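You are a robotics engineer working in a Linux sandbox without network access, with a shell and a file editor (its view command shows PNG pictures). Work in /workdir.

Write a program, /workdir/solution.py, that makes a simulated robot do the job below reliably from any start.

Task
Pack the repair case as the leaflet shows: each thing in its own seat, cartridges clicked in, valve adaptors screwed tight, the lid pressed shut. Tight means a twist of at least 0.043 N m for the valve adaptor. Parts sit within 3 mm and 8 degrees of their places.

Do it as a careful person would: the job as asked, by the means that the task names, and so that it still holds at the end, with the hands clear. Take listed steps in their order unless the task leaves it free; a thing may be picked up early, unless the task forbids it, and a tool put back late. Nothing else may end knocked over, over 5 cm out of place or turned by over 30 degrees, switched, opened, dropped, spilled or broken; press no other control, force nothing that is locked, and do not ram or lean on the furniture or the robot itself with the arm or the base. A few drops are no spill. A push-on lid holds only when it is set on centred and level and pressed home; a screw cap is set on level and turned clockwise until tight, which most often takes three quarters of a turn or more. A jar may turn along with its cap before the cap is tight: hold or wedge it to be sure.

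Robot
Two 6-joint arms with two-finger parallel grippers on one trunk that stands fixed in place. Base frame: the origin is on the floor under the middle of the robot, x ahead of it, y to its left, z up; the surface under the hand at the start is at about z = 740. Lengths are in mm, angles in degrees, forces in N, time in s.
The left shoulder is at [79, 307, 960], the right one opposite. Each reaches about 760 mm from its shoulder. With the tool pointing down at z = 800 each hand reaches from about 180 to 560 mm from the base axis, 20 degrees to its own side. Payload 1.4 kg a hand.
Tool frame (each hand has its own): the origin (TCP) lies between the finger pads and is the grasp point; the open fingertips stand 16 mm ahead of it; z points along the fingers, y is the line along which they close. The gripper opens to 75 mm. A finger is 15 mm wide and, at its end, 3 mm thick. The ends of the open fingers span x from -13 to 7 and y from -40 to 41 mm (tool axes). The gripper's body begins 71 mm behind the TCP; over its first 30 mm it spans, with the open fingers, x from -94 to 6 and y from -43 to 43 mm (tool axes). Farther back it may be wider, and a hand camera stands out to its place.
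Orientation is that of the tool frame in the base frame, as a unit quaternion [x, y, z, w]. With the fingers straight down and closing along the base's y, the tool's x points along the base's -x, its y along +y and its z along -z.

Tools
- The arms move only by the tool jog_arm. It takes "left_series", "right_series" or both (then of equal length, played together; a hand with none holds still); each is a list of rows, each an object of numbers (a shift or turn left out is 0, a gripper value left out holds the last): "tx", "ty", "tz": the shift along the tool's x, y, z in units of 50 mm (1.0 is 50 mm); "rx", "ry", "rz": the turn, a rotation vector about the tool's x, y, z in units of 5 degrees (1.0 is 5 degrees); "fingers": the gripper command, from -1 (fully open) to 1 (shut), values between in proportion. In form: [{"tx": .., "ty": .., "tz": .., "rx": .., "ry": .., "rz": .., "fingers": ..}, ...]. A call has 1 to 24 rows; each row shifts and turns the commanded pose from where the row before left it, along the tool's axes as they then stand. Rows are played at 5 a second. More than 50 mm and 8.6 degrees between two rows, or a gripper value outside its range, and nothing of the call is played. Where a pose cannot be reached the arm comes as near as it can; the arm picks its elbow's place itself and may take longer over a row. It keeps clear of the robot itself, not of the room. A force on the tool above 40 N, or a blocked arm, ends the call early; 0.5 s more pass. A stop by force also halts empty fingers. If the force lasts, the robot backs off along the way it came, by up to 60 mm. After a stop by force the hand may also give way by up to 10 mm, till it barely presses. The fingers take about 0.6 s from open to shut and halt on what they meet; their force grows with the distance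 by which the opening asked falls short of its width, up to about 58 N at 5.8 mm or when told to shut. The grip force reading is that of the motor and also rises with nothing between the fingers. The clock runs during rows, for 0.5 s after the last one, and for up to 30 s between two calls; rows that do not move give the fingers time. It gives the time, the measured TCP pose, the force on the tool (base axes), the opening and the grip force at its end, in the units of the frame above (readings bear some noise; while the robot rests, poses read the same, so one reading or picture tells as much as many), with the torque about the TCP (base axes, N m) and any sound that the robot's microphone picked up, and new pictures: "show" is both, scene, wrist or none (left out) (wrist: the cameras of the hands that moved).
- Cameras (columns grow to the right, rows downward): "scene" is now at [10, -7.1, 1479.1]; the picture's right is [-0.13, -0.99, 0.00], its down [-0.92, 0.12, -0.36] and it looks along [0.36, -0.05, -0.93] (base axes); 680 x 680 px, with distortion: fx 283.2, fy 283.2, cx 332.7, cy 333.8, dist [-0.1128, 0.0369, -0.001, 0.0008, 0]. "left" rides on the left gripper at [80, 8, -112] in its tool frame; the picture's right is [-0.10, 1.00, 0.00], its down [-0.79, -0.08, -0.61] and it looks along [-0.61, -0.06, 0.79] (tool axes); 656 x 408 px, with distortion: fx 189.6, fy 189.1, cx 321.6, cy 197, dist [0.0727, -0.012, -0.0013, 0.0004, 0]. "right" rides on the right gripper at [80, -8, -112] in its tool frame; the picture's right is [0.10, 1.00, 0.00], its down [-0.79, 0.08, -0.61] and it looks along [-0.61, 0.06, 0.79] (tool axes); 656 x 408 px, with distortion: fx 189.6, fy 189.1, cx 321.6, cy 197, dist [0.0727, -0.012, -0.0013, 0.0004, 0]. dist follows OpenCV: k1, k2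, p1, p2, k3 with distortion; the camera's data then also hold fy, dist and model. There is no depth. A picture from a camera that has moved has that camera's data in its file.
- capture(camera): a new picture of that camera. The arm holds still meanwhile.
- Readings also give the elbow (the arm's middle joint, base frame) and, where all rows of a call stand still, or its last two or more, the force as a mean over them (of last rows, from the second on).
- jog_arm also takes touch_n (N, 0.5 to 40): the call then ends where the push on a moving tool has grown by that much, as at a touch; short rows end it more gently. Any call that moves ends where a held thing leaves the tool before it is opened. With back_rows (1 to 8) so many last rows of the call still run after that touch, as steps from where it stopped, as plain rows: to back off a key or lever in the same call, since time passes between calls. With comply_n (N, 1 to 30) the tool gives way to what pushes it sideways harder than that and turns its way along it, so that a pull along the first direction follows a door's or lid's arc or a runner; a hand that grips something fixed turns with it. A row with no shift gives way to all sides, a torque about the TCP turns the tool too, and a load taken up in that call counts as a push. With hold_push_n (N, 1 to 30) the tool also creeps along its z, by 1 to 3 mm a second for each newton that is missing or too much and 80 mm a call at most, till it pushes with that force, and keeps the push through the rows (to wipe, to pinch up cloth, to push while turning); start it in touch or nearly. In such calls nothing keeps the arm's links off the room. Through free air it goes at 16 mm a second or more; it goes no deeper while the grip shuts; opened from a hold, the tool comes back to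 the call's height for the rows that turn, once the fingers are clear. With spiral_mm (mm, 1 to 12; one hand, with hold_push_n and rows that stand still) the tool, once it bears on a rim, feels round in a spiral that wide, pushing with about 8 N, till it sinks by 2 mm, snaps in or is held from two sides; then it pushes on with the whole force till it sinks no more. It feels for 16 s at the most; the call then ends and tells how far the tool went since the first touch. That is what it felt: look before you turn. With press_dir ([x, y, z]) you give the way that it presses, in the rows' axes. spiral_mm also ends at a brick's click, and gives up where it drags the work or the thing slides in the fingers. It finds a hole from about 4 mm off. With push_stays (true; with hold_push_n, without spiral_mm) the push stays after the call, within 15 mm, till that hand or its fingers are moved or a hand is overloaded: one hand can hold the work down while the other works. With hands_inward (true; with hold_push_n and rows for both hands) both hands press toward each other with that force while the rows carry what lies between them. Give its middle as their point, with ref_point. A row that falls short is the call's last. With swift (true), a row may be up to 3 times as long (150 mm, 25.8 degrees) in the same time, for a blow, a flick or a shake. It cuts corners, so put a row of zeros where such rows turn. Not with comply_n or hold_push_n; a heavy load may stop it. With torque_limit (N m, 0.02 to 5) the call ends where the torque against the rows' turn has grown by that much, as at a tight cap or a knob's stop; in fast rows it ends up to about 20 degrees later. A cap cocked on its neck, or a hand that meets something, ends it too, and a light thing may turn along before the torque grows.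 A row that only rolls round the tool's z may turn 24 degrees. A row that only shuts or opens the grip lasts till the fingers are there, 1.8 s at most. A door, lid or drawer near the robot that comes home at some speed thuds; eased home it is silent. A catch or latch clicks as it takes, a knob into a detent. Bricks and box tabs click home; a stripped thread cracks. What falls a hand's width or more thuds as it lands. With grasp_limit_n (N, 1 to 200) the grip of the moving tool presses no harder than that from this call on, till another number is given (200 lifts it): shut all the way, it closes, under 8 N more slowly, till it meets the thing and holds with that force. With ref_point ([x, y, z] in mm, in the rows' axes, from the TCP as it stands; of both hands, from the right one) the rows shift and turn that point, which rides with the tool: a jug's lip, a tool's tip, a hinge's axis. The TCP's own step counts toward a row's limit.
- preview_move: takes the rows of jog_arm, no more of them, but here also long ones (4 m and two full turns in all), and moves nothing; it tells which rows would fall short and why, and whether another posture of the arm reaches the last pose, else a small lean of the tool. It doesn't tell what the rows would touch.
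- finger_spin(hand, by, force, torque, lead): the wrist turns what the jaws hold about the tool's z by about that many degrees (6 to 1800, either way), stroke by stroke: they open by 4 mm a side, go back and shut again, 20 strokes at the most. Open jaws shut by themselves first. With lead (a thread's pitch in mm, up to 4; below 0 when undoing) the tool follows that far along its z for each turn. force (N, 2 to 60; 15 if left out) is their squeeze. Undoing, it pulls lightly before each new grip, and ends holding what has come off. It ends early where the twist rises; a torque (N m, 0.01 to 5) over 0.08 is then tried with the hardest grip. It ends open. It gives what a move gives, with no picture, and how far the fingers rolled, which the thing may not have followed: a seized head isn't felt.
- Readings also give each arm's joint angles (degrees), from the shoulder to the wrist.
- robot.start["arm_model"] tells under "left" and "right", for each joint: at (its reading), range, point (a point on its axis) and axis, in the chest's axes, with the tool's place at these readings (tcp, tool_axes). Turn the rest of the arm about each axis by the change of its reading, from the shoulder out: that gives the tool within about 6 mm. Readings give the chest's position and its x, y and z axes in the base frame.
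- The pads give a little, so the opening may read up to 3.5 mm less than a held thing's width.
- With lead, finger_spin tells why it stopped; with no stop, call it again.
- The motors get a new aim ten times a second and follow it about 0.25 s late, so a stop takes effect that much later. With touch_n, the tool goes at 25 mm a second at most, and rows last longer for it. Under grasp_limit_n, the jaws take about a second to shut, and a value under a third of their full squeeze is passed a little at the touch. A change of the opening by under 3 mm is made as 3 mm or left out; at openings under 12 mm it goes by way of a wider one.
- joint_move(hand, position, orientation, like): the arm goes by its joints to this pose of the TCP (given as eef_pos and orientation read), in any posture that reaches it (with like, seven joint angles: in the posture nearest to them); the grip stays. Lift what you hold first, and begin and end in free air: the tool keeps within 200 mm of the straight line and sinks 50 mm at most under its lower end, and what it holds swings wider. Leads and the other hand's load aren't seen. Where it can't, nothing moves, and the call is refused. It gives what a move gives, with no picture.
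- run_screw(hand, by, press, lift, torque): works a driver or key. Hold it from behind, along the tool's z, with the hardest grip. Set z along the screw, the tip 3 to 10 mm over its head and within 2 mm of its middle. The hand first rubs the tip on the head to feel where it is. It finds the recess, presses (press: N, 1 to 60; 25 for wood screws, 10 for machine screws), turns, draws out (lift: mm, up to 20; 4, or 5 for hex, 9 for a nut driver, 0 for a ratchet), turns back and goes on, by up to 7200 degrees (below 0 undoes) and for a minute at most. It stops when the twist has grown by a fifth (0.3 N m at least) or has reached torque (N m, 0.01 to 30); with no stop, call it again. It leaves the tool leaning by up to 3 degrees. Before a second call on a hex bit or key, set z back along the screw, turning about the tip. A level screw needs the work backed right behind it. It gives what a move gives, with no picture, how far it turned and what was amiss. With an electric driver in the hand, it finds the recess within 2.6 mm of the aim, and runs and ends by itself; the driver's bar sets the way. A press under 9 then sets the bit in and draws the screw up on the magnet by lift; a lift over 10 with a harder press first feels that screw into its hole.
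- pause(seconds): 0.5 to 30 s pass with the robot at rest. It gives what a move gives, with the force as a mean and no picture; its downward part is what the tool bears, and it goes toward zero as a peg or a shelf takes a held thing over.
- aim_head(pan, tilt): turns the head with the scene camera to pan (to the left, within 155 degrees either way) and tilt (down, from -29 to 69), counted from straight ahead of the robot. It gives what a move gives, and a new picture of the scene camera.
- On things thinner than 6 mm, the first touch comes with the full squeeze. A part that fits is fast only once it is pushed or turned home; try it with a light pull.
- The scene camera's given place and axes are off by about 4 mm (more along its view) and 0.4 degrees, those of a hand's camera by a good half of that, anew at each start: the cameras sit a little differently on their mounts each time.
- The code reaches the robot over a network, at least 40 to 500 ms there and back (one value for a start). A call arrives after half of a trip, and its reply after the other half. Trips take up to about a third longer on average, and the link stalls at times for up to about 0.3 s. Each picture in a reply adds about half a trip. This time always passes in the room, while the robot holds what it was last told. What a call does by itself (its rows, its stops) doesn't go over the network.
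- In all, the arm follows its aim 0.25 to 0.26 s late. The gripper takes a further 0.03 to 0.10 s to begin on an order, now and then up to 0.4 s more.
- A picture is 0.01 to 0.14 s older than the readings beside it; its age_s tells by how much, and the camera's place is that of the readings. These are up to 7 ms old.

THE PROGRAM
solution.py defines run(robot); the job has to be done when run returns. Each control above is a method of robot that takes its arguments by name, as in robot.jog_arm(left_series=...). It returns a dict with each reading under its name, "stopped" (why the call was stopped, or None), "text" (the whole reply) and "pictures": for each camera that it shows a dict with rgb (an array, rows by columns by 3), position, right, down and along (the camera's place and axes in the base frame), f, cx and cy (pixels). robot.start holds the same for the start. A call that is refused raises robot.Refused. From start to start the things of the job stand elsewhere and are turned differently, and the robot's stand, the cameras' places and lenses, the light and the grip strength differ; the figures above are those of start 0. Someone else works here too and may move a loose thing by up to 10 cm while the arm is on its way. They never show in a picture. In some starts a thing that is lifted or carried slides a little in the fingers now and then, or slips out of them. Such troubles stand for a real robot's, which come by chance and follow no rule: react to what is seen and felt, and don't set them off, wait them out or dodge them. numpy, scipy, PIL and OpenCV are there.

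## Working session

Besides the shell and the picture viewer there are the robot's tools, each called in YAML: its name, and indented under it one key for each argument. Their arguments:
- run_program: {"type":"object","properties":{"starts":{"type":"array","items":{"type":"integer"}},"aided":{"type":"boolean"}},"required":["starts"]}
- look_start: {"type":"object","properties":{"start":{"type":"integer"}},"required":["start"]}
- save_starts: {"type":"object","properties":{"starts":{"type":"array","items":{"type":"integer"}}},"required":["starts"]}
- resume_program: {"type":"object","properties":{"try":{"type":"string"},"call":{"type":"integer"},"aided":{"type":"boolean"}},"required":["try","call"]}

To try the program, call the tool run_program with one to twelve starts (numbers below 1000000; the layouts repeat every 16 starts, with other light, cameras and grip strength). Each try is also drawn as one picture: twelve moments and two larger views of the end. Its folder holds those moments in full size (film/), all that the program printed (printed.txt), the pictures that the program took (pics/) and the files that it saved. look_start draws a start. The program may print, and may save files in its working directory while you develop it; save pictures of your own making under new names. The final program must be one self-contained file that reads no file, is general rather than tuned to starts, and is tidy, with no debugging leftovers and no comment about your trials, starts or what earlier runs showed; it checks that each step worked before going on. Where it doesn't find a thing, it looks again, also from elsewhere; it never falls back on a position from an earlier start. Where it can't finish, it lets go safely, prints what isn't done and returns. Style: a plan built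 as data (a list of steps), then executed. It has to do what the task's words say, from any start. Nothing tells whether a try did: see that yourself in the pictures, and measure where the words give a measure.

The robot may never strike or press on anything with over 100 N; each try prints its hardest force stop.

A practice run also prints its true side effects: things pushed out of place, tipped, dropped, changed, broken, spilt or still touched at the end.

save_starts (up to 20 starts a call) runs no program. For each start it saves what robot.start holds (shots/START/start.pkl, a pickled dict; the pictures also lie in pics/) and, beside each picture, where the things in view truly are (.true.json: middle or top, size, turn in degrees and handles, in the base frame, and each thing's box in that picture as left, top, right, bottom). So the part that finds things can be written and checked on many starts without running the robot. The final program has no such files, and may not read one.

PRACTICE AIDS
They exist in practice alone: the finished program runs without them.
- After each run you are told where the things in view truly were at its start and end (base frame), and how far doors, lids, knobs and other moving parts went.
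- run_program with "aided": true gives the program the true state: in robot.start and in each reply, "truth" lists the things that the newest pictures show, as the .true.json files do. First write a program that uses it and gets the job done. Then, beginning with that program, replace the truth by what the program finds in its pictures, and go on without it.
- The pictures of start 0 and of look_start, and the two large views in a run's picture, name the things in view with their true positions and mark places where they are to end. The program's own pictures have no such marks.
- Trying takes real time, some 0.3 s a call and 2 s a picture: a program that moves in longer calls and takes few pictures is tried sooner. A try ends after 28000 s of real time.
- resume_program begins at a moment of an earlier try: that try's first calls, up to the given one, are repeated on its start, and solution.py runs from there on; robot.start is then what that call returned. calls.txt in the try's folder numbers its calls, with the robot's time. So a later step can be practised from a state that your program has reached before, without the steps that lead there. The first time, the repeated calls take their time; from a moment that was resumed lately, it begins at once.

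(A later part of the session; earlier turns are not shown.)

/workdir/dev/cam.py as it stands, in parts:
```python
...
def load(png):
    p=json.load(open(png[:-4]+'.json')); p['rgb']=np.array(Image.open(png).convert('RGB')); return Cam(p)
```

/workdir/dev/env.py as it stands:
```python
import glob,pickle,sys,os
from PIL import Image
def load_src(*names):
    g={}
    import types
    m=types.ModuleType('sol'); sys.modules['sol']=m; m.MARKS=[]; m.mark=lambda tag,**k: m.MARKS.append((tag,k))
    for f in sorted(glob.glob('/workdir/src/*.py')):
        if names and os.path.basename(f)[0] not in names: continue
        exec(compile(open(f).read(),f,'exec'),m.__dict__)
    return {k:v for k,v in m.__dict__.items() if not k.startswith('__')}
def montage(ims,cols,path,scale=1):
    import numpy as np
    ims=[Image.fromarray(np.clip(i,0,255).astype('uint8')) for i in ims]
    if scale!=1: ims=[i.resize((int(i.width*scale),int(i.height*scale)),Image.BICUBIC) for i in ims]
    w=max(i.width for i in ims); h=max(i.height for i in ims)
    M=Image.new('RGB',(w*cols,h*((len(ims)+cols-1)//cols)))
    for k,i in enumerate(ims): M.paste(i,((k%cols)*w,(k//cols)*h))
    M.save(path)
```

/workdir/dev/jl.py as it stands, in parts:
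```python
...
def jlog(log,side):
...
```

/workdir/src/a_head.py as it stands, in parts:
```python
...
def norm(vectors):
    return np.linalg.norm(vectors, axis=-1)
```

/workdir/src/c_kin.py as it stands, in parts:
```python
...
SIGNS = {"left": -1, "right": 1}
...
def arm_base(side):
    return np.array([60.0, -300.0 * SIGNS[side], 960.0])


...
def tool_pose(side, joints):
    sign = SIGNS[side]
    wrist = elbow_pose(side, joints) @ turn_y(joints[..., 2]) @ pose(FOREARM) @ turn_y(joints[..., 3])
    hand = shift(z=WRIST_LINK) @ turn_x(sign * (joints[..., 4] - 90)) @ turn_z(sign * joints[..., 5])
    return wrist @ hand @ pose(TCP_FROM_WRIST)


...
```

```bash
cd /workdir/dev; python3 jl.py ../runs/019_start2 229 232; python3 jl.py ../runs/019_start2 246 248;  python3 jl.py ../runs/019_start2 251 254; python3 jl.py ../runs/019_start2 266 275; echo; python3 jl.py ../runs/019_start0 111 113;python3 jl.py ../runs/019_start0 149 151; echo; python3 jl.py ../runs/019_start2 1844 1858
```

```text
229 l 2 pk  0.16  0.55 -0.06 -3.10 -0.10 -1.53 |end  0.16  0.55 -0.06 -0.52 -0.10 -0.21 |got  0.01 -0.03 -0.01 -0.54 -0.01 -0.11 | z 791.0 q [ 34.  53.  70.  52.  89. -64.]
230 l 11 pk  0.15  3.80 -0.05  0.02 -0.09 -0.11 |end  0.15  2.19 -0.05  0.02 -0.09 -0.11 |got  0.01  1.74 -0.02  0.21 -0.05 -0.00 | z 777.5 
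231 l 1 pk  0.15  0.45 -0.03 -0.18 -0.04 -0.10 |end  0.15  0.45 -0.03 -0.18 -0.04 -0.10 |got -0.00  0.01  0.00 -0.01 -0.00 -0.00 | z 777.4 
232 l 7 pk  0.15 -4.05 -0.03 -0.18 -0.03 -0.10 |end  0.15 -1.44 -0.03 -0.18 -0.03 -0.10 |got  0.05 -1.77  0.02  0.10  0.07  0.00 | z 791.2 
246 l 11 pk  0.15  3.76 -0.01  0.03  0.02 -0.10 |end  0.15  2.15 -0.01  0.03  0.02 -0.10 |got -0.04  1.88  0.03  0.09 -0.02 -0.00 | z 776.4 q [ 34.  53.  70.  51.  90. -65.]
247 l 1 pk  0.19  0.27 -0.04 -0.05  0.04 -0.10 |end  0.19  0.27 -0.04 -0.05  0.04 -0.10 |got  0.00  0.00  0.00  0.00  0.00  0.00 | z 776.4 
248 l 7 pk  0.19 -4.04 -0.04 -0.05  0.04 -0.10 |end  0.19 -1.52 -0.04 -0.05  0.04 -0.10 |got  0.06 -2.13 -0.07  0.05  0.02  0.01 | z 793.4 
251 l 2 pk  0.15  0.60 -0.05  0.00 -1.09 -0.11 |end  0.15  0.60 -0.05  0.00 -0.09 -0.11 |got -0.03 -0.01 -0.00  0.00 -0.09 -0.00 | z 793.0 q [ 34.  53.  70.  51.  89. -65.]
252 l 11 pk  0.18  4.07 -0.04  0.00 -0.00 -0.10 |end  0.18  2.46 -0.04  0.00 -0.00 -0.10 |got  0.04  1.59 -0.01  0.38  0.02 -0.01 | z 780.6 
253 l 1 pk  0.14  0.87 -0.03 -0.38 -0.02 -0.10 |end  0.14  0.87 -0.03 -0.38 -0.02 -0.10 |got -0.01  0.01 -0.01  0.00 -0.01  0.00 | z 780.6 
254 l 7 pk  0.14 -3.80 -0.02 -0.38 -0.02 -0.10 |end  0.14 -1.44 -0.02 -0.38 -0.02 -0.10 |got -0.07 -1.47 -0.08 -0.00  0.00 -0.00 | z 792.4 
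266 l 2 pk  0.16  0.06  0.05  0.00  2.01 -0.10 |end  0.16  0.06  0.05  0.00  0.18 -0.10 |got  0.00 -0.01 -0.01  0.00  0.10  0.00 | z 792.4 q [ 34.  53.  70.  51.  89. -65.]
267 l 11 pk  0.16  3.90  0.06 -0.00  0.08 -0.10 |end  0.16  2.29  0.06 -0.00  0.08 -0.10 |got -0.01  1.39  0.09  0.09  0.00 -0.00 | z 781.1 
268 l 1 pk  0.17  0.90 -0.03 -0.09  0.08 -0.10 |end  0.17  0.90 -0.03 -0.09  0.08 -0.10 |got -0.01  0.01  0.00 -0.00  0.00 -0.00 | z 781.0 
269 l 7 pk  0.17 -3.78 -0.04 -0.09  0.07 -0.10 |end  0.17 -1.43 -0.04 -0.09  0.07 -0.10 |got -0.01 -1.96 -0.03  0.10  0.01  0.00 | z 796.6 
270 l 1 pk  0.19  0.53 -0.00 -0.20  0.07 -0.10 |end  0.19  0.53 -0.00 -0.20  0.07 -0.10 |got -0.01  0.04 -0.05  0.03  0.00  0.01 | z 796.5 
271 l 2 pk  0.20  0.49  0.04 -0.23  2.15 -0.11 |end  0.20  0.49  0.04 -0.23  0.20 -0.11 |got  0.09 -0.00  0.00  0.00  0.30  0.00 | z 796.7 
272 l 2 pk  0.11  0.49  0.04 -1.73  1.83 -0.11 |end  0.11  0.49  0.04 -0.08  0.12 -0.11 |got -0.07  0.01 -0.01 -0.02 -0.01 -0.00 | z 796.6 
273 l 11 pk  0.18  4.45  0.05 -0.06  0.13 -0.11 |end  0.18  2.84  0.05 -0.06  0.13 -0.11 |got  0.06  1.98  0.09 -0.01  0.02 -0.00 | z 780.7 
274 l 1 pk  0.12  0.86 -0.03 -0.05  0.11 -0.10 |end  0.12  0.86 -0.03 -0.05  0.11 -0.10 |got  0.01  0.01  0.01  0.00 -0.00  0.00 | z 780.6 
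275 l 7 pk  0.11 -3.64 -0.04 -0.05  0.12 -0.10 |end  0.11 -1.43 -0.04 -0.05  0.12 -0.10 |got -0.00 -1.84 -0.02  0.11  0.01  0.00 | z 795.2 

111 r 11 pk  0.14  3.47  0.40 -0.01 -0.03 -0.02 |end  0.14  2.31  0.40 -0.01 -0.03 -0.02 |got  0.02  2.03  0.06 -0.06 -0.01  0.01 | z 778.0 q [ 23.  44.  85.  38.  76. -67.]
112 r 1 pk  0.12  0.28  0.34  0.06 -0.02 -0.03 |end  0.12  0.28  0.34  0.06 -0.02 -0.03 |got  0.00  0.01  0.00 -0.01 -0.00 -0.00 | z 777.9 
113 r 7 pk  0.12 -3.82  0.34  0.06 -0.02 -0.03 |end  0.12 -1.62  0.34  0.06 -0.02 -0.03 |got -0.10 -1.20  0.01  0.00  0.00 -0.00 | z 787.1 
149 r 11 pk  0.12  3.04  0.35 -0.05 -0.07 -0.02 |end  0.12  1.88  0.35 -0.05 -0.07 -0.02 |got  0.06  1.05  0.00 -0.01 -0.01 -0.00 | z 781.2 q [ 23.  45.  85.  38.  76. -67.]
150 r 1 pk  0.05  0.83  0.35 -0.03 -0.05 -0.02 |end  0.05  0.83  0.35 -0.03 -0.05 -0.02 |got  0.00  0.00  0.00  0.00  0.00  0.00 | z 781.2 
151 r 7 pk  0.05 -3.90  0.35 -0.03 -0.05 -0.02 |end  0.05 -1.48  0.35 -0.03 -0.05 -0.02 |got -0.11 -1.53  0.00  0.01 -0.01  0.00 | z 793.1 

1844 r 9 pk -1.10 -3.25  6.39 -10.64 -1.00 -1.23 |end -0.38 -0.11  5.47 -9.38 -0.05 -0.42 |got -0.51  0.37  5.21 -8.33 -0.29 -0.90 | z 824.3 q [33. 48. 66. 48. 86. -9.]
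1845 r 1 pk  0.13 -0.48  0.26 -1.05  0.24  0.49 |end  0.13 -0.48  0.26 -1.05  0.24  0.49 |got -0.01 -0.00  0.00  0.01  0.00 -0.00 | z 824.3 
1846 r 2 pk  0.14 -0.48  0.25 -3.96 -2.82  2.09 |end  0.14 -0.48  0.25 -0.82 -0.59  0.50 |got  0.02  0.01 -0.00 -0.51 -0.61  0.60 | z 824.7 
1847 r 2 pk  0.12 -0.48  0.26 -2.68  0.02 -0.11 |end  0.12 -0.48  0.26 -0.32  0.02 -0.11 |got -0.02  0.01  0.01  0.00  0.01 -0.00 | z 824.5 
1848 r 2 pk  0.14 -0.50  0.24 -2.71  0.01 -0.10 |end  0.14 -0.50  0.24 -0.33  0.01 -0.10 |got -0.00 -0.02  0.07 -0.12  0.00 -0.00 | z 824.4 
1849 r 2 pk  0.14 -0.48  0.18 -2.55  0.01 -0.10 |end  0.14 -0.48  0.18 -0.27  0.01 -0.10 |got  0.03  0.03 -0.02  0.01 -0.00  0.00 | z 824.3 
1850 r 2 pk  0.11 -0.52  0.20 -2.53  1.61 -0.10 |end  0.11 -0.52  0.20 -0.26  0.15 -0.10 |got  0.03  0.00  0.01  0.00  0.32  0.09 | z 824.2 
1851 r 2 pk  0.08 -0.52  0.19 -2.56 -1.62 -0.20 |end  0.08 -0.52  0.19 -0.27 -0.17 -0.20 |got -0.01  0.01  0.00 -0.01 -0.23 -0.09 | z 824.1 
1852 r 2 pk  0.09 -0.53  0.19 -2.54  0.06 -0.11 |end  0.09 -0.53  0.19 -0.27  0.06 -0.11 |got -0.04  0.00  0.02  0.01  0.00 -0.00 | z 824.0 
1853 r 2 pk  0.13 -0.53  0.18 -2.60  0.06 -0.10 |end  0.13 -0.53  0.18 -0.29  0.06 -0.10 |got  0.03  0.00  0.00  0.01 -0.00  0.00 | z 824.0 
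1854 r 1 pk  0.10 -0.53  0.18 -0.30  0.06 -0.11 |end  0.10 -0.53  0.18 -0.30  0.06 -0.11 |got -0.00  0.00  0.01  0.01  0.00  0.00 | z 823.9 
1855 r 2 pk  0.10 -0.54  0.16 -2.75 -1.41 -0.11 |end  0.10 -0.54  0.16 -0.35 -0.11 -0.11 |got -0.05  0.01  0.01 -0.01 -0.09 -0.00 | z 823.7 
1856 r 2 pk  0.16 -0.55  0.15 -2.76 -1.52 -0.10 |end  0.16 -0.55  0.15 -0.35 -0.15 -0.10 |got  0.04  0.00 -0.00  0.01 -0.11  0.00 | z 823.7 
1857 r 2 pk  0.12 -0.56  0.15 -2.78 -0.04 -0.10 |end  0.12 -0.56  0.15 -0.35 -0.04 -0.10 |got -0.03 -0.02  0.05 -0.05  0.00 -0.00 | z 823.6 
1858 r 2 pk  0.15 -0.54  0.10 -2.78 -0.04 -0.10 |end  0.15 -0.54  0.10 -0.35 -0.04 -0.10 |got  0.06  0.01  0.01 -0.09  0.02 -0.00 | z 823.6 
```

```bash
cd /workdir/dev; cat > j2.py <<'EOF'
from jl import *
R=[]
for s in (0,2,4,5):
    d=f'../runs/019_start{s}'; log=pickle.load(open(d+'/log.pkl','rb')); notes=pickle.load(open(d+'/notes.pkl','rb'))
    tag={}
    for t,i,k in notes: tag.setdefault(i,[]).append(t)
    lid=[i for t,i,k in notes if t=='begin' and 'lid' in k['kind']][0]
    for side in SIGNS:
        for i,q,A,q1,r in jlog(log,side):
            if len(A)<6 or r['stopped']: continue
            reach=norm((tool_pose(side,q1)@[-44,0,-120,1])[:2]-arm_base(side)[:2])
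            nx=tag.get(i+1,[]); cls='sunk' if 'sunk' in nx else 'twist' if 'twist' in nx else 'free' if ('over' in nx or 'thing' in nx or 'load' in nx) else 'other'
            for j in range(6):
                lead=A[-2,j]-A[-1,j]
                if abs(lead)>.1: R.append((s,side,i,cls,j,np.sign(lead),(A[-2,j]-q1[j])*np.sign(lead),abs(q1[j]-q[j]),reach,i>lid and r[side+'_width']<15 and r[side+'_width']>12,abs(lead),len(A)))
pickle.dump(R,open('j2.pkl','wb'))
EOF
python3 j2.py; cat > j3.py <<'EOF'
import pickle,numpy as np
R=pickle.load(open('j2.pkl','rb'))
def q(v): return ' '.join('%.2f'%x for x in np.percentile(v,[5,25,50,75,95]))+f' n{len(v)}' if len(v)>3 else '-'
for s in (0,2,4,5):
  for side in('left','right'):
    X=[r for r in R if r[0]==s and r[1]==side and r[4]==1 and not r[9] and r[7]>.7]
    print(s,side,'j2 down free',q([r[6]*440/r[8] for r in X if r[3]=='free' and r[5]>0]),'| up',q([r[6]*440/r[8] for r in X if r[3]=='free' and r[5]<0]),'| sunk',q([r[6]*440/r[8] for r in X if r[3]=='sunk' and r[5]>0]))
for s in (2,5):
  for j in range(6):
    X=[r for r in R if r[0]==s and r[1]=='right' and r[4]==j and r[7]>.5 and r[3] in('free','other')]
    print(s,'j',j+1,'nolid +',q([r[6] for r in X if not r[9] and r[5]>0]),' -',q([r[6] for r in X if not r[9] and r[5]<0]),'| lid +',q([r[6] for r in X if r[9] and r[5]>0]),' -',q([r[6] for r in X if r[9] and r[5]<0]))
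EOF
python3 j3.py
```

```text
0 left j2 down free - | up - | sunk -
0 right j2 down free 0.53 0.69 0.85 1.01 1.11 n26 | up 1.90 2.42 2.58 2.76 2.81 n29 | sunk 1.47 1.59 1.65 1.73 1.91 n4
2 left j2 down free 1.05 1.20 1.58 1.67 1.84 n12 | up 1.44 1.61 1.75 2.02 2.31 n25 | sunk -
2 right j2 down free 0.96 1.14 1.44 1.68 1.83 n9 | up 1.78 1.89 1.96 1.99 2.21 n5 | sunk -
4 left j2 down free 1.38 1.63 2.69 3.44 4.44 n32 | up -0.29 -0.10 -0.01 0.07 1.24 n7 | sunk -
4 right j2 down free 0.22 0.87 1.09 1.27 1.67 n47 | up 1.69 2.01 2.11 2.33 2.72 n26 | sunk -
5 left j2 down free 1.00 1.31 1.59 1.73 1.79 n9 | up 1.51 1.77 1.89 1.97 2.21 n24 | sunk -
5 right j2 down free 0.94 1.21 1.49 1.74 1.97 n10 | up 1.62 1.90 1.94 2.49 2.50 n5 | sunk 2.15 2.31 3.06 3.78 3.90 n4
2 j 1 nolid + 0.31 0.47 0.56 0.69 1.27 n52  - -0.41 -0.25 -0.05 0.68 1.79 n63 | lid + 0.26 0.46 0.57 2.99 3.31 n5  - 0.46 0.61 1.06 2.75 3.31 n6
2 j 2 nolid + 0.70 1.24 1.68 2.08 2.47 n153  - -0.82 0.92 1.33 1.62 2.16 n92 | lid + -3.41 -2.71 0.28 1.28 2.49 n9  - -40.77 -35.42 1.45 3.29 3.83 n14
2 j 3 nolid + -0.65 -0.06 0.53 0.92 1.40 n96  - -0.11 0.71 1.10 1.78 2.44 n75 | lid + -0.92 -0.15 0.39 0.65 1.34 n10  - -40.59 -40.17 -10.72 0.11 1.61 n13
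2 j 4 nolid + -0.43 0.48 0.91 1.46 1.89 n86  - -0.56 0.33 0.90 1.30 2.43 n107 | lid + -1.04 -0.46 -0.23 0.67 5.39 n16  - 0.03 1.00 1.45 1.72 2.07 n10
2 j 5 nolid + 0.08 0.61 0.85 1.10 1.38 n22  - -0.47 0.44 0.99 1.15 1.21 n27 | lid + -0.00 0.34 0.71 0.74 0.84 n5  - -
2 j 6 nolid + -0.06 0.69 1.22 2.43 3.18 n89  - 0.27 0.59 0.75 0.92 2.02 n60 | lid + -0.22 0.16 0.66 2.43 3.28 n6  - 0.35 0.43 0.72 3.14 3.99 n5
5 j 1 nolid + 0.36 0.66 0.80 1.00 1.40 n40  - -0.51 -0.24 0.55 0.69 1.92 n55 | lid + 0.37 0.84 1.05 1.08 1.14 n4  - -
5 j 2 nolid + -1.31 0.33 0.91 1.63 2.55 n103  - -0.33 1.18 1.96 2.55 3.72 n73 | lid + -3.05 -2.51 0.62 1.00 2.33 n16  - 2.19 3.02 3.36 3.71 3.87 n9
5 j 3 nolid + -0.87 0.53 0.80 1.43 3.58 n69  - -2.21 -0.35 0.88 1.19 2.01 n53 | lid + -0.21 -0.09 0.48 0.94 2.98 n8  - 0.39 0.94 1.81 3.42 5.00 n15
5 j 4 nolid + -0.70 0.38 1.04 1.36 1.81 n63  - -0.27 0.63 1.01 1.82 2.54 n75 | lid + -1.69 -0.70 0.19 1.04 1.38 n15  - 0.99 1.52 2.19 3.31 3.56 n8
5 j 5 nolid + -0.18 0.42 0.62 0.87 1.10 n14  - -0.43 0.56 0.65 0.95 1.16 n17 | lid + -  - 0.32 1.19 1.35 1.72 2.11 n6
5 j 6 nolid + 0.46 0.86 1.20 2.48 3.58 n41  - 0.34 0.64 0.80 1.05 1.75 n60 | lid + 0.32 0.72 0.84 1.64 1.75 n8  - -
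```

```bash
cd /workdir; ls; wc -l src/*
```

```text
build.sh
dev
pics
runs
shots
solution.py
src
src_015
start0
truths.txt
v
   101 src/a_head.py
    84 src/b_mesh.py
    66 src/c_kin.py
   149 src/d_cam.py
   135 src/e_match.py
    84 src/f_case.py
   154 src/g_parts.py
   165 src/g_search.py
   228 src/h_arm.py
    75 src/i_room.py
    61 src/j_calibrate.py
   107 src/k_grasp.py
   121 src/k_reach.py
   109 src/l_bench.py
   454 src/m_hands.py
   200 src/n_plan.py
  2293 total
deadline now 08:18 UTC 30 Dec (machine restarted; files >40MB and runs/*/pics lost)
```

```bash
cd /workdir; cat src/a_head.py src/c_kin.py src/h_arm.py
```

```text
"""Pack the touring repair case as its leaflet shows.

The head camera finds the things on the bench. A hand camera then measures each thing, and the
case, by matching a drawing of it to the picture. The joints are steered one by one against their
friction. Lengths are in mm, angles in degrees, and a pose is a 4 x 4 matrix.
"""
import itertools
import math
from dataclasses import dataclass, field

import cv2
import numpy as np
from scipy.optimize import least_squares
from scipy.spatial.transform import Rotation

BENCH_Z = 740.0


class Trouble(Exception):
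    """A step did not go as it should."""


# ---------------------------------------------------------------- poses

def pose(place=(0, 0, 0), turn=None):
    result = np.zeros(np.shape(place)[:-1] + (4, 4)) + np.eye(4)
    result[..., :3, 3] = place
    if turn is not None:
        result[..., :3, :3] = turn
    return result


def shift(x=0.0, y=0.0, z=0.0):
    return pose(np.stack(np.broadcast_arrays(x, y, z), -1))


def turn_in_plane(angle, i, j):
    result = np.zeros(np.shape(angle) + (4, 4)) + np.eye(4)
    c, s = np.cos(np.radians(angle)), np.sin(np.radians(angle))
    result[..., i, i], result[..., i, j], result[..., j, i], result[..., j, j] = c, -s, s, c
    return result


def turn_x(angle):
    return turn_in_plane(angle, 1, 2)


def turn_y(angle):
    return turn_in_plane(angle, 2, 0)


def turn_z(angle):
    return turn_in_plane(angle, 0, 1)


def inverse(frame):
    return np.linalg.inv(frame)


def carry(frame, points):
    """Points in the frame's parent; a stack of frames takes a list of points."""
    turned = np.asarray(points, float) @ np.swapaxes(frame[..., :3, :3], -1, -2)
    return turned + (frame[:3, 3] if frame.ndim == 2 else frame[..., None, :3, 3])


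def from_six(six):
    """The pose of a shift and a rotation vector."""
    return pose(six[:3], cv2.Rodrigues(np.radians(np.asarray(six[3:6], float)))[0])


def to_six(frame):
    turn = Rotation.from_matrix(frame[..., :3, :3]).as_rotvec()
    return np.concatenate([frame[..., :3, 3], np.degrees(turn)], -1)


def between(first, second, share):
    """The pose at a share of the straight way from one pose to another."""
    return first @ from_six(to_six(inverse(first) @ second) * share)


def angle_of(y, x):
    return np.degrees(np.arctan2(y, x))


def yaw_of(frame, axis=0):
    return angle_of(frame[..., 1, axis], frame[..., 0, axis])


def lean_of(frame):
    """How far the z axis stands from upright."""
    return np.degrees(np.arccos(np.clip(frame[..., 2, 2], -1, 1)))


def wrapped(angle, period=360.0):
    return (angle + period / 2) % period - period / 2


def norm(vectors):
    return np.linalg.norm(vectors, axis=-1)


# ---------------------------------------------------------------- the arms' build

SIGNS = {"left": -1, "right": 1}
JOINT_RANGE = np.array([[-148, -88, 16, -88, 2, -118], [173, 118, 175, 88, 178, 118]], float)
UPPER_ARM, FOREARM, WRIST_LINK = 264.0, (-60.0, 0.0, 245.0), 74.0
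TCP_FROM_WRIST = np.array([44.0, 0.0, 166.3])
DOWN = turn_y(180)


def arm_base(side):
    return np.array([60.0, -300.0 * SIGNS[side], 960.0])


def elbow_pose(side, joints):
    turned = pose(arm_base(side)) @ turn_z(SIGNS[side] * joints[..., 0])
    return turned @ shift(20) @ turn_y(joints[..., 1]) @ shift(z=UPPER_ARM)


def tool_pose(side, joints):
    sign = SIGNS[side]
    wrist = elbow_pose(side, joints) @ turn_y(joints[..., 2]) @ pose(FOREARM) @ turn_y(joints[..., 3])
    hand = shift(z=WRIST_LINK) @ turn_x(sign * (joints[..., 4] - 90)) @ turn_z(sign * joints[..., 5])
    return wrist @ hand @ pose(TCP_FROM_WRIST)


def joints_for(side, tool):
    """The joint angles for tool poses. A pose that is too far off gets a straight elbow."""
    sign = SIGNS[side]
    x, y, z = np.moveaxis((tool @ pose(-TCP_FROM_WRIST))[..., :3, 3] - arm_base(side), -1, 0)
    heading = angle_of(y, x)
    seen = turn_z(-heading) @ tool
    pitch = angle_of(seen[..., 0, 2], seen[..., 2, 2]) % 360
    swing = -np.degrees(np.arcsin(np.clip(seen[..., 1, 2], -1, 1)))
    roll = yaw_of(turn_x(-swing) @ turn_y(-pitch) @ seen)
    out = np.hypot(x, y) - 20 - WRIST_LINK * np.sin(np.radians(pitch))
    up = z - WRIST_LINK * np.cos(np.radians(pitch))
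    forearm = norm(FOREARM)
    bend = np.arccos(np.clip((out ** 2 + up ** 2 - UPPER_ARM ** 2 - forearm ** 2) / (2 * UPPER_ARM * forearm), -1, 1))
    shoulder = angle_of(out, up) - angle_of(forearm * np.sin(bend), UPPER_ARM + forearm * np.cos(bend))
    elbow = np.degrees(bend) - angle_of(FOREARM[0], FOREARM[2])
    return np.stack([sign * heading, shoulder, elbow, pitch - shoulder - elbow, 90 + sign * swing, sign * roll], -1)


def joint_room(joints):
    """How far the nearest joint is from an end of its range."""
    return np.minimum(joints - JOINT_RANGE[0], JOINT_RANGE[1] - joints).min(-1)


def leverage(side, joints, point=(0, 0, 0)):
    """How a point of the tool shifts, and how the tool turns, for a degree of each joint: a 6 x 6 matrix."""
    here, nudged = (tool_pose(side, angles) @ pose(point) for angles in (joints, joints + 0.01 * np.eye(6)))
    return np.hstack([nudged[:, :3, 3] - here[:3, 3], to_six(nudged @ inverse(here))[:, 3:]]).T / 0.01


def read_joints(side, reply):
    """The joint readings, with their rounding undone by the places of the tool and the elbow."""
    def places(angles):
        return np.concatenate([tool_pose(side, angles)[..., :3, 3], elbow_pose(side, angles)[..., :3, 3]], -1)

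    joints = np.delete(np.array(reply[side + "_joint angles"], float), 2)
    slope = (places(joints + 0.01 * np.eye(6)) - places(joints)).T / 0.01
    miss = np.concatenate([reply[side + "_eef_pos"], reply[side + "_elbow"]]) - places(joints)
    weighted = slope.T * [100, 100, 100, 9, 9, 0]
    return joints + np.linalg.solve(weighted @ slope + 800 * np.eye(6), weighted @ miss)


# ---------------------------------------------------------------- the arms

FINGER = loft([(z, back, front, 0.3, thick) for z, back, front, thick in (
    (15, -5.3, 2, 1.1), (12.5, -7.2, 6.8, 2), (3.9, -15.2, 5.5, 4.8), (-9, -24, 5, 7.2),
    (-26, -35, 6, 12.8), (-46, -50, 6, 21.6), (-59, -59, 7, 24))], (50, 50, 50), 8)
PALM = joined([box((-94, 12), (-64, 64), (-104, -57), BLACK, 12), box((-80, -6), (-36, 36), (-190, -104), BLACK, 12)])
FULL_OPENING = 75.0
SHOULDER, ROLL = 1, 5
TRAIL = np.array([0.45, 1.7, 0.9, 0.8, 0.8, 0.92])
KICK_GAIN = np.array([1.5, 1.5, 1.5, 2.7, 2.8, 2.6])
USUAL_PLAY = np.array([0.25, 0.0, 0.0, 0.2, 0.2, 0.1])
STIFFNESS = np.array([80.0, 80.0, 80.0, 10.0, 10.0, 10.0])


def fingers_mesh(opening):
    one = FINGER.moved(shift(y=opening / 2))
    return joined([one, one.moved(np.diag([1.0, -1, 1, 1]))])


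class Arm:
    """One arm. `joints` are its true angles as far as they are known; `motors` are the readings it was told to reach."""

    def __init__(self, robot, side):
        self.robot, self.side = robot, side
        self.offsets, self.slack, self.play = np.zeros(6), np.zeros(6), USUAL_PLAY
        self.chest, self.frame, self.local_frames = np.eye(4), np.eye(4), []
        self.load, self.parked = None, False
        self.readings = read_joints(side, robot.start)
        self.motors, self.in_step = self.readings, False
        self.mount = inverse(tool_pose(side, self.readings)) @ Picture(robot.start["pictures"][side]).camera
        self.trail = {1: TRAIL, -1: TRAIL}
        self.note(robot.start)

    @property
    def joints(self):
        return self.readings + self.slack + self.offsets

    @property
    def tool(self):
        return self.tool_at(self.joints)

    @property
    def tip_height(self):
        return lowest(self.tool, finger_spots(self.opening))

    def tool_at(self, joints):
        return self.frame @ tool_pose(self.side, joints)

    def solve(self, tools):
        return joints_for(self.side, inverse(self.frame) @ tools)

    def correct(self, change):
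        """Take in that the hand, hereabouts, truly is elsewhere by a change of pose."""
        self.frame = change @ self.frame
        self.local_frames.insert(0, (self.tool[:2, 3], self.frame))

    def recall_frame(self, place):
        """Use the correction that was last made near a place, if there is one."""
        self.frame = next((frame for spot, frame in self.local_frames if norm(spot - place[:2]) < 110), self.chest)

    def note(self, reply):
        readings = read_joints(self.side, reply)
        self.slack = np.clip(self.slack + self.readings - readings, -self.play / 2, self.play / 2)
        self.readings, self.opening, self.reply = readings, reply[self.side + "_width"], reply
        return reply

    def call(self, control, **arguments):
        try:
            return self.note(getattr(self.robot, control)(**arguments))
        except self.robot.Refused as refusal:
            raise Trouble(f"the robot refused {control}: {refusal}") from refusal

    def lose_step(self):
        self.motors, self.in_step = self.readings, False

    def regain_step(self):
        """Give the motors a known aim again. The hand has to be in free air."""
        if not self.in_step:
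            angles = np.clip(self.readings, JOINT_RANGE[0] + 1, JOINT_RANGE[1] - 1)
            aim = tool_pose(self.side, angles)
            self.call("joint_move", hand=self.side, position=aim[:3, 3].tolist(), like=np.insert(angles, 2, 0).tolist(),
                      orientation=Rotation.from_matrix(aim[:3, :3]).as_quat().tolist())
            self.motors, self.in_step = angles, True

    def jog(self, rows, **options):
        reply = self.call("jog_arm", **{self.side + "_series": rows}, **options)
        if reply["stopped"] or any(words in reply["text"] for words in ("out of reach", "would meet")):
            self.lose_step()
            return False
        return True

    def send(self, aims, moving=True):
        """Take the aim of the moving joints through true angles, one set a row. Tells whether all were played."""
        aims = np.where(moving, np.clip(np.asarray(aims) - self.offsets, *JOINT_RANGE), self.motors)
        aim, rows = tool_pose(self.side, self.motors), []
        for target in tool_pose(self.side, aims):
            whole = to_six(inverse(aim) @ target)
            for left in range(math.ceil(max(norm(whole[:3]) / 48, norm(whole[3:]) / 8.3, 0.1)), 0, -1):
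                step = to_six(inverse(aim) @ target) / left
                rows.append(dict(zip(("tx", "ty", "tz", "rx", "ry", "rz"), (step / [50, 50, 50, 5, 5, 5]).tolist())))
                aim = aim @ from_six(step)
        self.motors = aims[-1]
        return all(self.jog(rows[first:first + 24]) for first in range(0, len(rows), 24))

    def relax(self):
        """Stop pushing against whatever is touched."""
        self.send([self.joints - self.slack])

    def friction(self, joints, ways):
        """How far the aim has to run ahead of joints that move the given ways. The shoulder's friction grows with the reach."""
        lead = np.where(ways > 0, self.trail[1], self.trail[-1])
        lead[..., SHOULDER] *= norm((tool_pose(self.side, joints) @ [-44, 0, -120, 1])[..., :2] - arm_base(self.side)[:2]) / 440
        return lead

    def learn(self, ways, short):
        for way, trail in self.trail.items():
            self.trail[way] = np.clip(trail + 0.35 * np.clip(short, -0.9, 0.9) * (ways == way), 0.3 * TRAIL, 2 * TRAIL)

    def bend(self, joints, point, force):
        """How far the aim has to lie beyond the joints for a point of the tool to push with a force, in the base frame's axes."""
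        return leverage(self.side, joints, point)[:3].T @ force * np.degrees(1) ** 2 / 1000 / STIFFNESS

    def follow(self, path, firmly=False, bends=0.0):
        """Move the joints along a path with the aim ahead by their friction, then let the aim rest on its end.

        Firmly, the shoulder ends with a push of some newtons on what may be in the way.
        """
        path = np.asarray(path)
        steps = np.diff(np.vstack([self.joints, path]), axis=0)
        ways = np.sign(steps) * (np.abs(steps) > 0.004)
        ends, lead = path + ways * self.play / 2, ways * self.friction(path, ways) + bends
        last = ends[-1] + lead[-1] * (1 + firmly * np.eye(6)[SHOULDER])
        if not self.send([*(ends + lead), last, last, ends[-1]], ways.any(0)):
            return False
        if not firmly and not np.any(bends):
            moved = np.abs(steps[-5:].sum(0)) > 0.5
            self.learn(ways[-1] * moved, (path[-1] - self.joints) * ways[-1] * 0.7)
        return True

    def glide(self, goal, pace=4.0, bearing=None):
        """Move the tool straight to a pose, by about `pace` mm a row, if need be bearing on something with a point and a force."""
        start = self.tool
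        whole = to_six(inverse(start) @ goal)
        count = max(5, math.ceil(max(norm(whole[:3]), 4 * norm(whole[3:])) / pace))
        shares = np.linspace(0, 1, count + 1)[1:]
        path = self.solve(np.array([between(start, goal, share * (1.6 - 0.6 * share)) for share in shares]))
        return self.follow(path, bends=np.array([self.bend(joints, *bearing) for joints in path]) if bearing else 0.0)

    def nudge(self, change):
        """Turn some joints by a little, each with a short kick that frees it from its friction."""
        def kick(size):
            return np.minimum(KICK_GAIN * size, size + 1.6)

        ways, before = np.sign(change), self.readings
        wanted = np.abs(change + self.slack + ways * self.play / 2)
        self.send(before + self.offsets + ways * [self.friction(before, ways) + 0.22 + kick(wanted), wanted], ways != 0)
        self.learn(ways, kick(wanted) - kick(ways * (self.readings - before)))

    def change_to(self, point, goal, yaw=None):
        """The turns of the shoulder and the wrist that bring a point of the tool to a place, and the tool to a heading."""
        change, count = np.zeros(6), 3 if yaw is None else 4
        used, wanted = [SHOULDER, 3, 4, ROLL][:count], [0, 1, 2, 5][:count]
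        for _ in range(3):
            tool = self.tool_at(self.joints + change)
            miss = np.append(goal - carry(tool, point), wrapped((yaw or 0) - yaw_of(tool, 1)))[:count]
            slope = leverage(self.side, self.joints + change, point)[np.ix_(wanted, used)]
            change[used] += np.linalg.solve(slope.T @ slope + 0.02 * np.eye(count), slope.T @ miss)
        return change

    def trim(self, point, goal, yaw=None, aside=0.3, high=np.inf):
        """Set the wrist so that the shoulder alone would take a point of the tool to a place; the shoulder
        follows if the point is farther than `high` from it. Returns how far aside it was aimed at first."""
        levers, misses = norm(leverage(self.side, self.joints, point)[:3].T), []
        margins = np.array([np.inf, high / levers[SHOULDER], np.inf, aside / levers[3], aside / levers[4], 0.7 * aside])
        for _ in range(8):
            change = self.change_to(point, goal, yaw)
            misses.append(norm((change * np.maximum(levers, 1))[3:]))
            change = np.clip(change, -3, 3) * (np.abs(change) > margins)
            if not change.any():
                break
            self.nudge(change)
        return misses[0]

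    def sink(self, point, gap, depth=0.0, firmly=False):
        """Lower a point of the tool by `gap` with the shoulder alone, then straight on by `depth`."""
        slope = leverage(self.side, self.joints, point)
        first, second = np.eye(6)[SHOULDER] * -gap / slope[2, SHOULDER], np.zeros(6)
        second[[SHOULDER, 3, 4]] = np.linalg.solve(slope[:3, [SHOULDER, 3, 4]], [0, 0, -depth])
        second *= np.abs(second) > 0.15
        shares = np.linspace(0, 1, 5)[1:, None]
        return self.follow(self.joints + np.vstack([first * shares] + [first + second * shares] * bool(depth)), firmly)

    def raised(self, tool, gap):
        """The pose from which the shoulder alone lowers the tool by `gap`, to the given pose."""
        joints = self.solve(tool)
        return self.tool_at(joints + np.eye(6)[SHOULDER] * gap / leverage(self.side, joints)[2, SHOULDER])

    def touch_down(self, point, gap):
        """Lower a point of the tool till the hand rests on something, about `gap` below. Tells whether it does."""
        for stroke in (max(gap, 0) + 4, 10, 10):
            before = carry(self.tool, point)[2]
            self.sink(point, stroke, firmly=True)
            if before - carry(self.tool, point)[2] < stroke - 1:
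                self.relax()
                return True
        return False

    def press(self, point, force, rows=4):
        """Push down with a point of the tool and let off again. Tells whether something snapped."""
        bend = self.bend(self.joints, point, [0, 0, -force])
        self.send(self.joints - self.slack + np.outer(np.minimum(np.arange(1, rows + 3) / rows, 1), bend))
        told, start = self.reply["text"], self.joints - self.slack
        self.send([start + bend / 2, start, start])
        return "snap" in told or "click" in told

    def open_to(self, opening):
        self.jog([{"fingers": float(np.clip(1 - 2 * opening / FULL_OPENING, -1, 1))}])

    def shut(self, force):
        self.jog([{"fingers": 1.0}] + [{"tx": 0.0}] * 3, grasp_limit_n=force)

    def look(self, with_fingers=False):
        """A picture from the hand's camera, with the hand itself blanked out."""
        self.jog([{"tx": 0.0}], show="wrist")
        picture = Picture(self.reply["pictures"][self.side])
        picture.camera = self.tool @ self.mount
        parts = [PALM] if with_fingers else [PALM, fingers_mesh(self.opening)]
        return picture.without([part.moved(self.tool) for part in parts], 1)
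```

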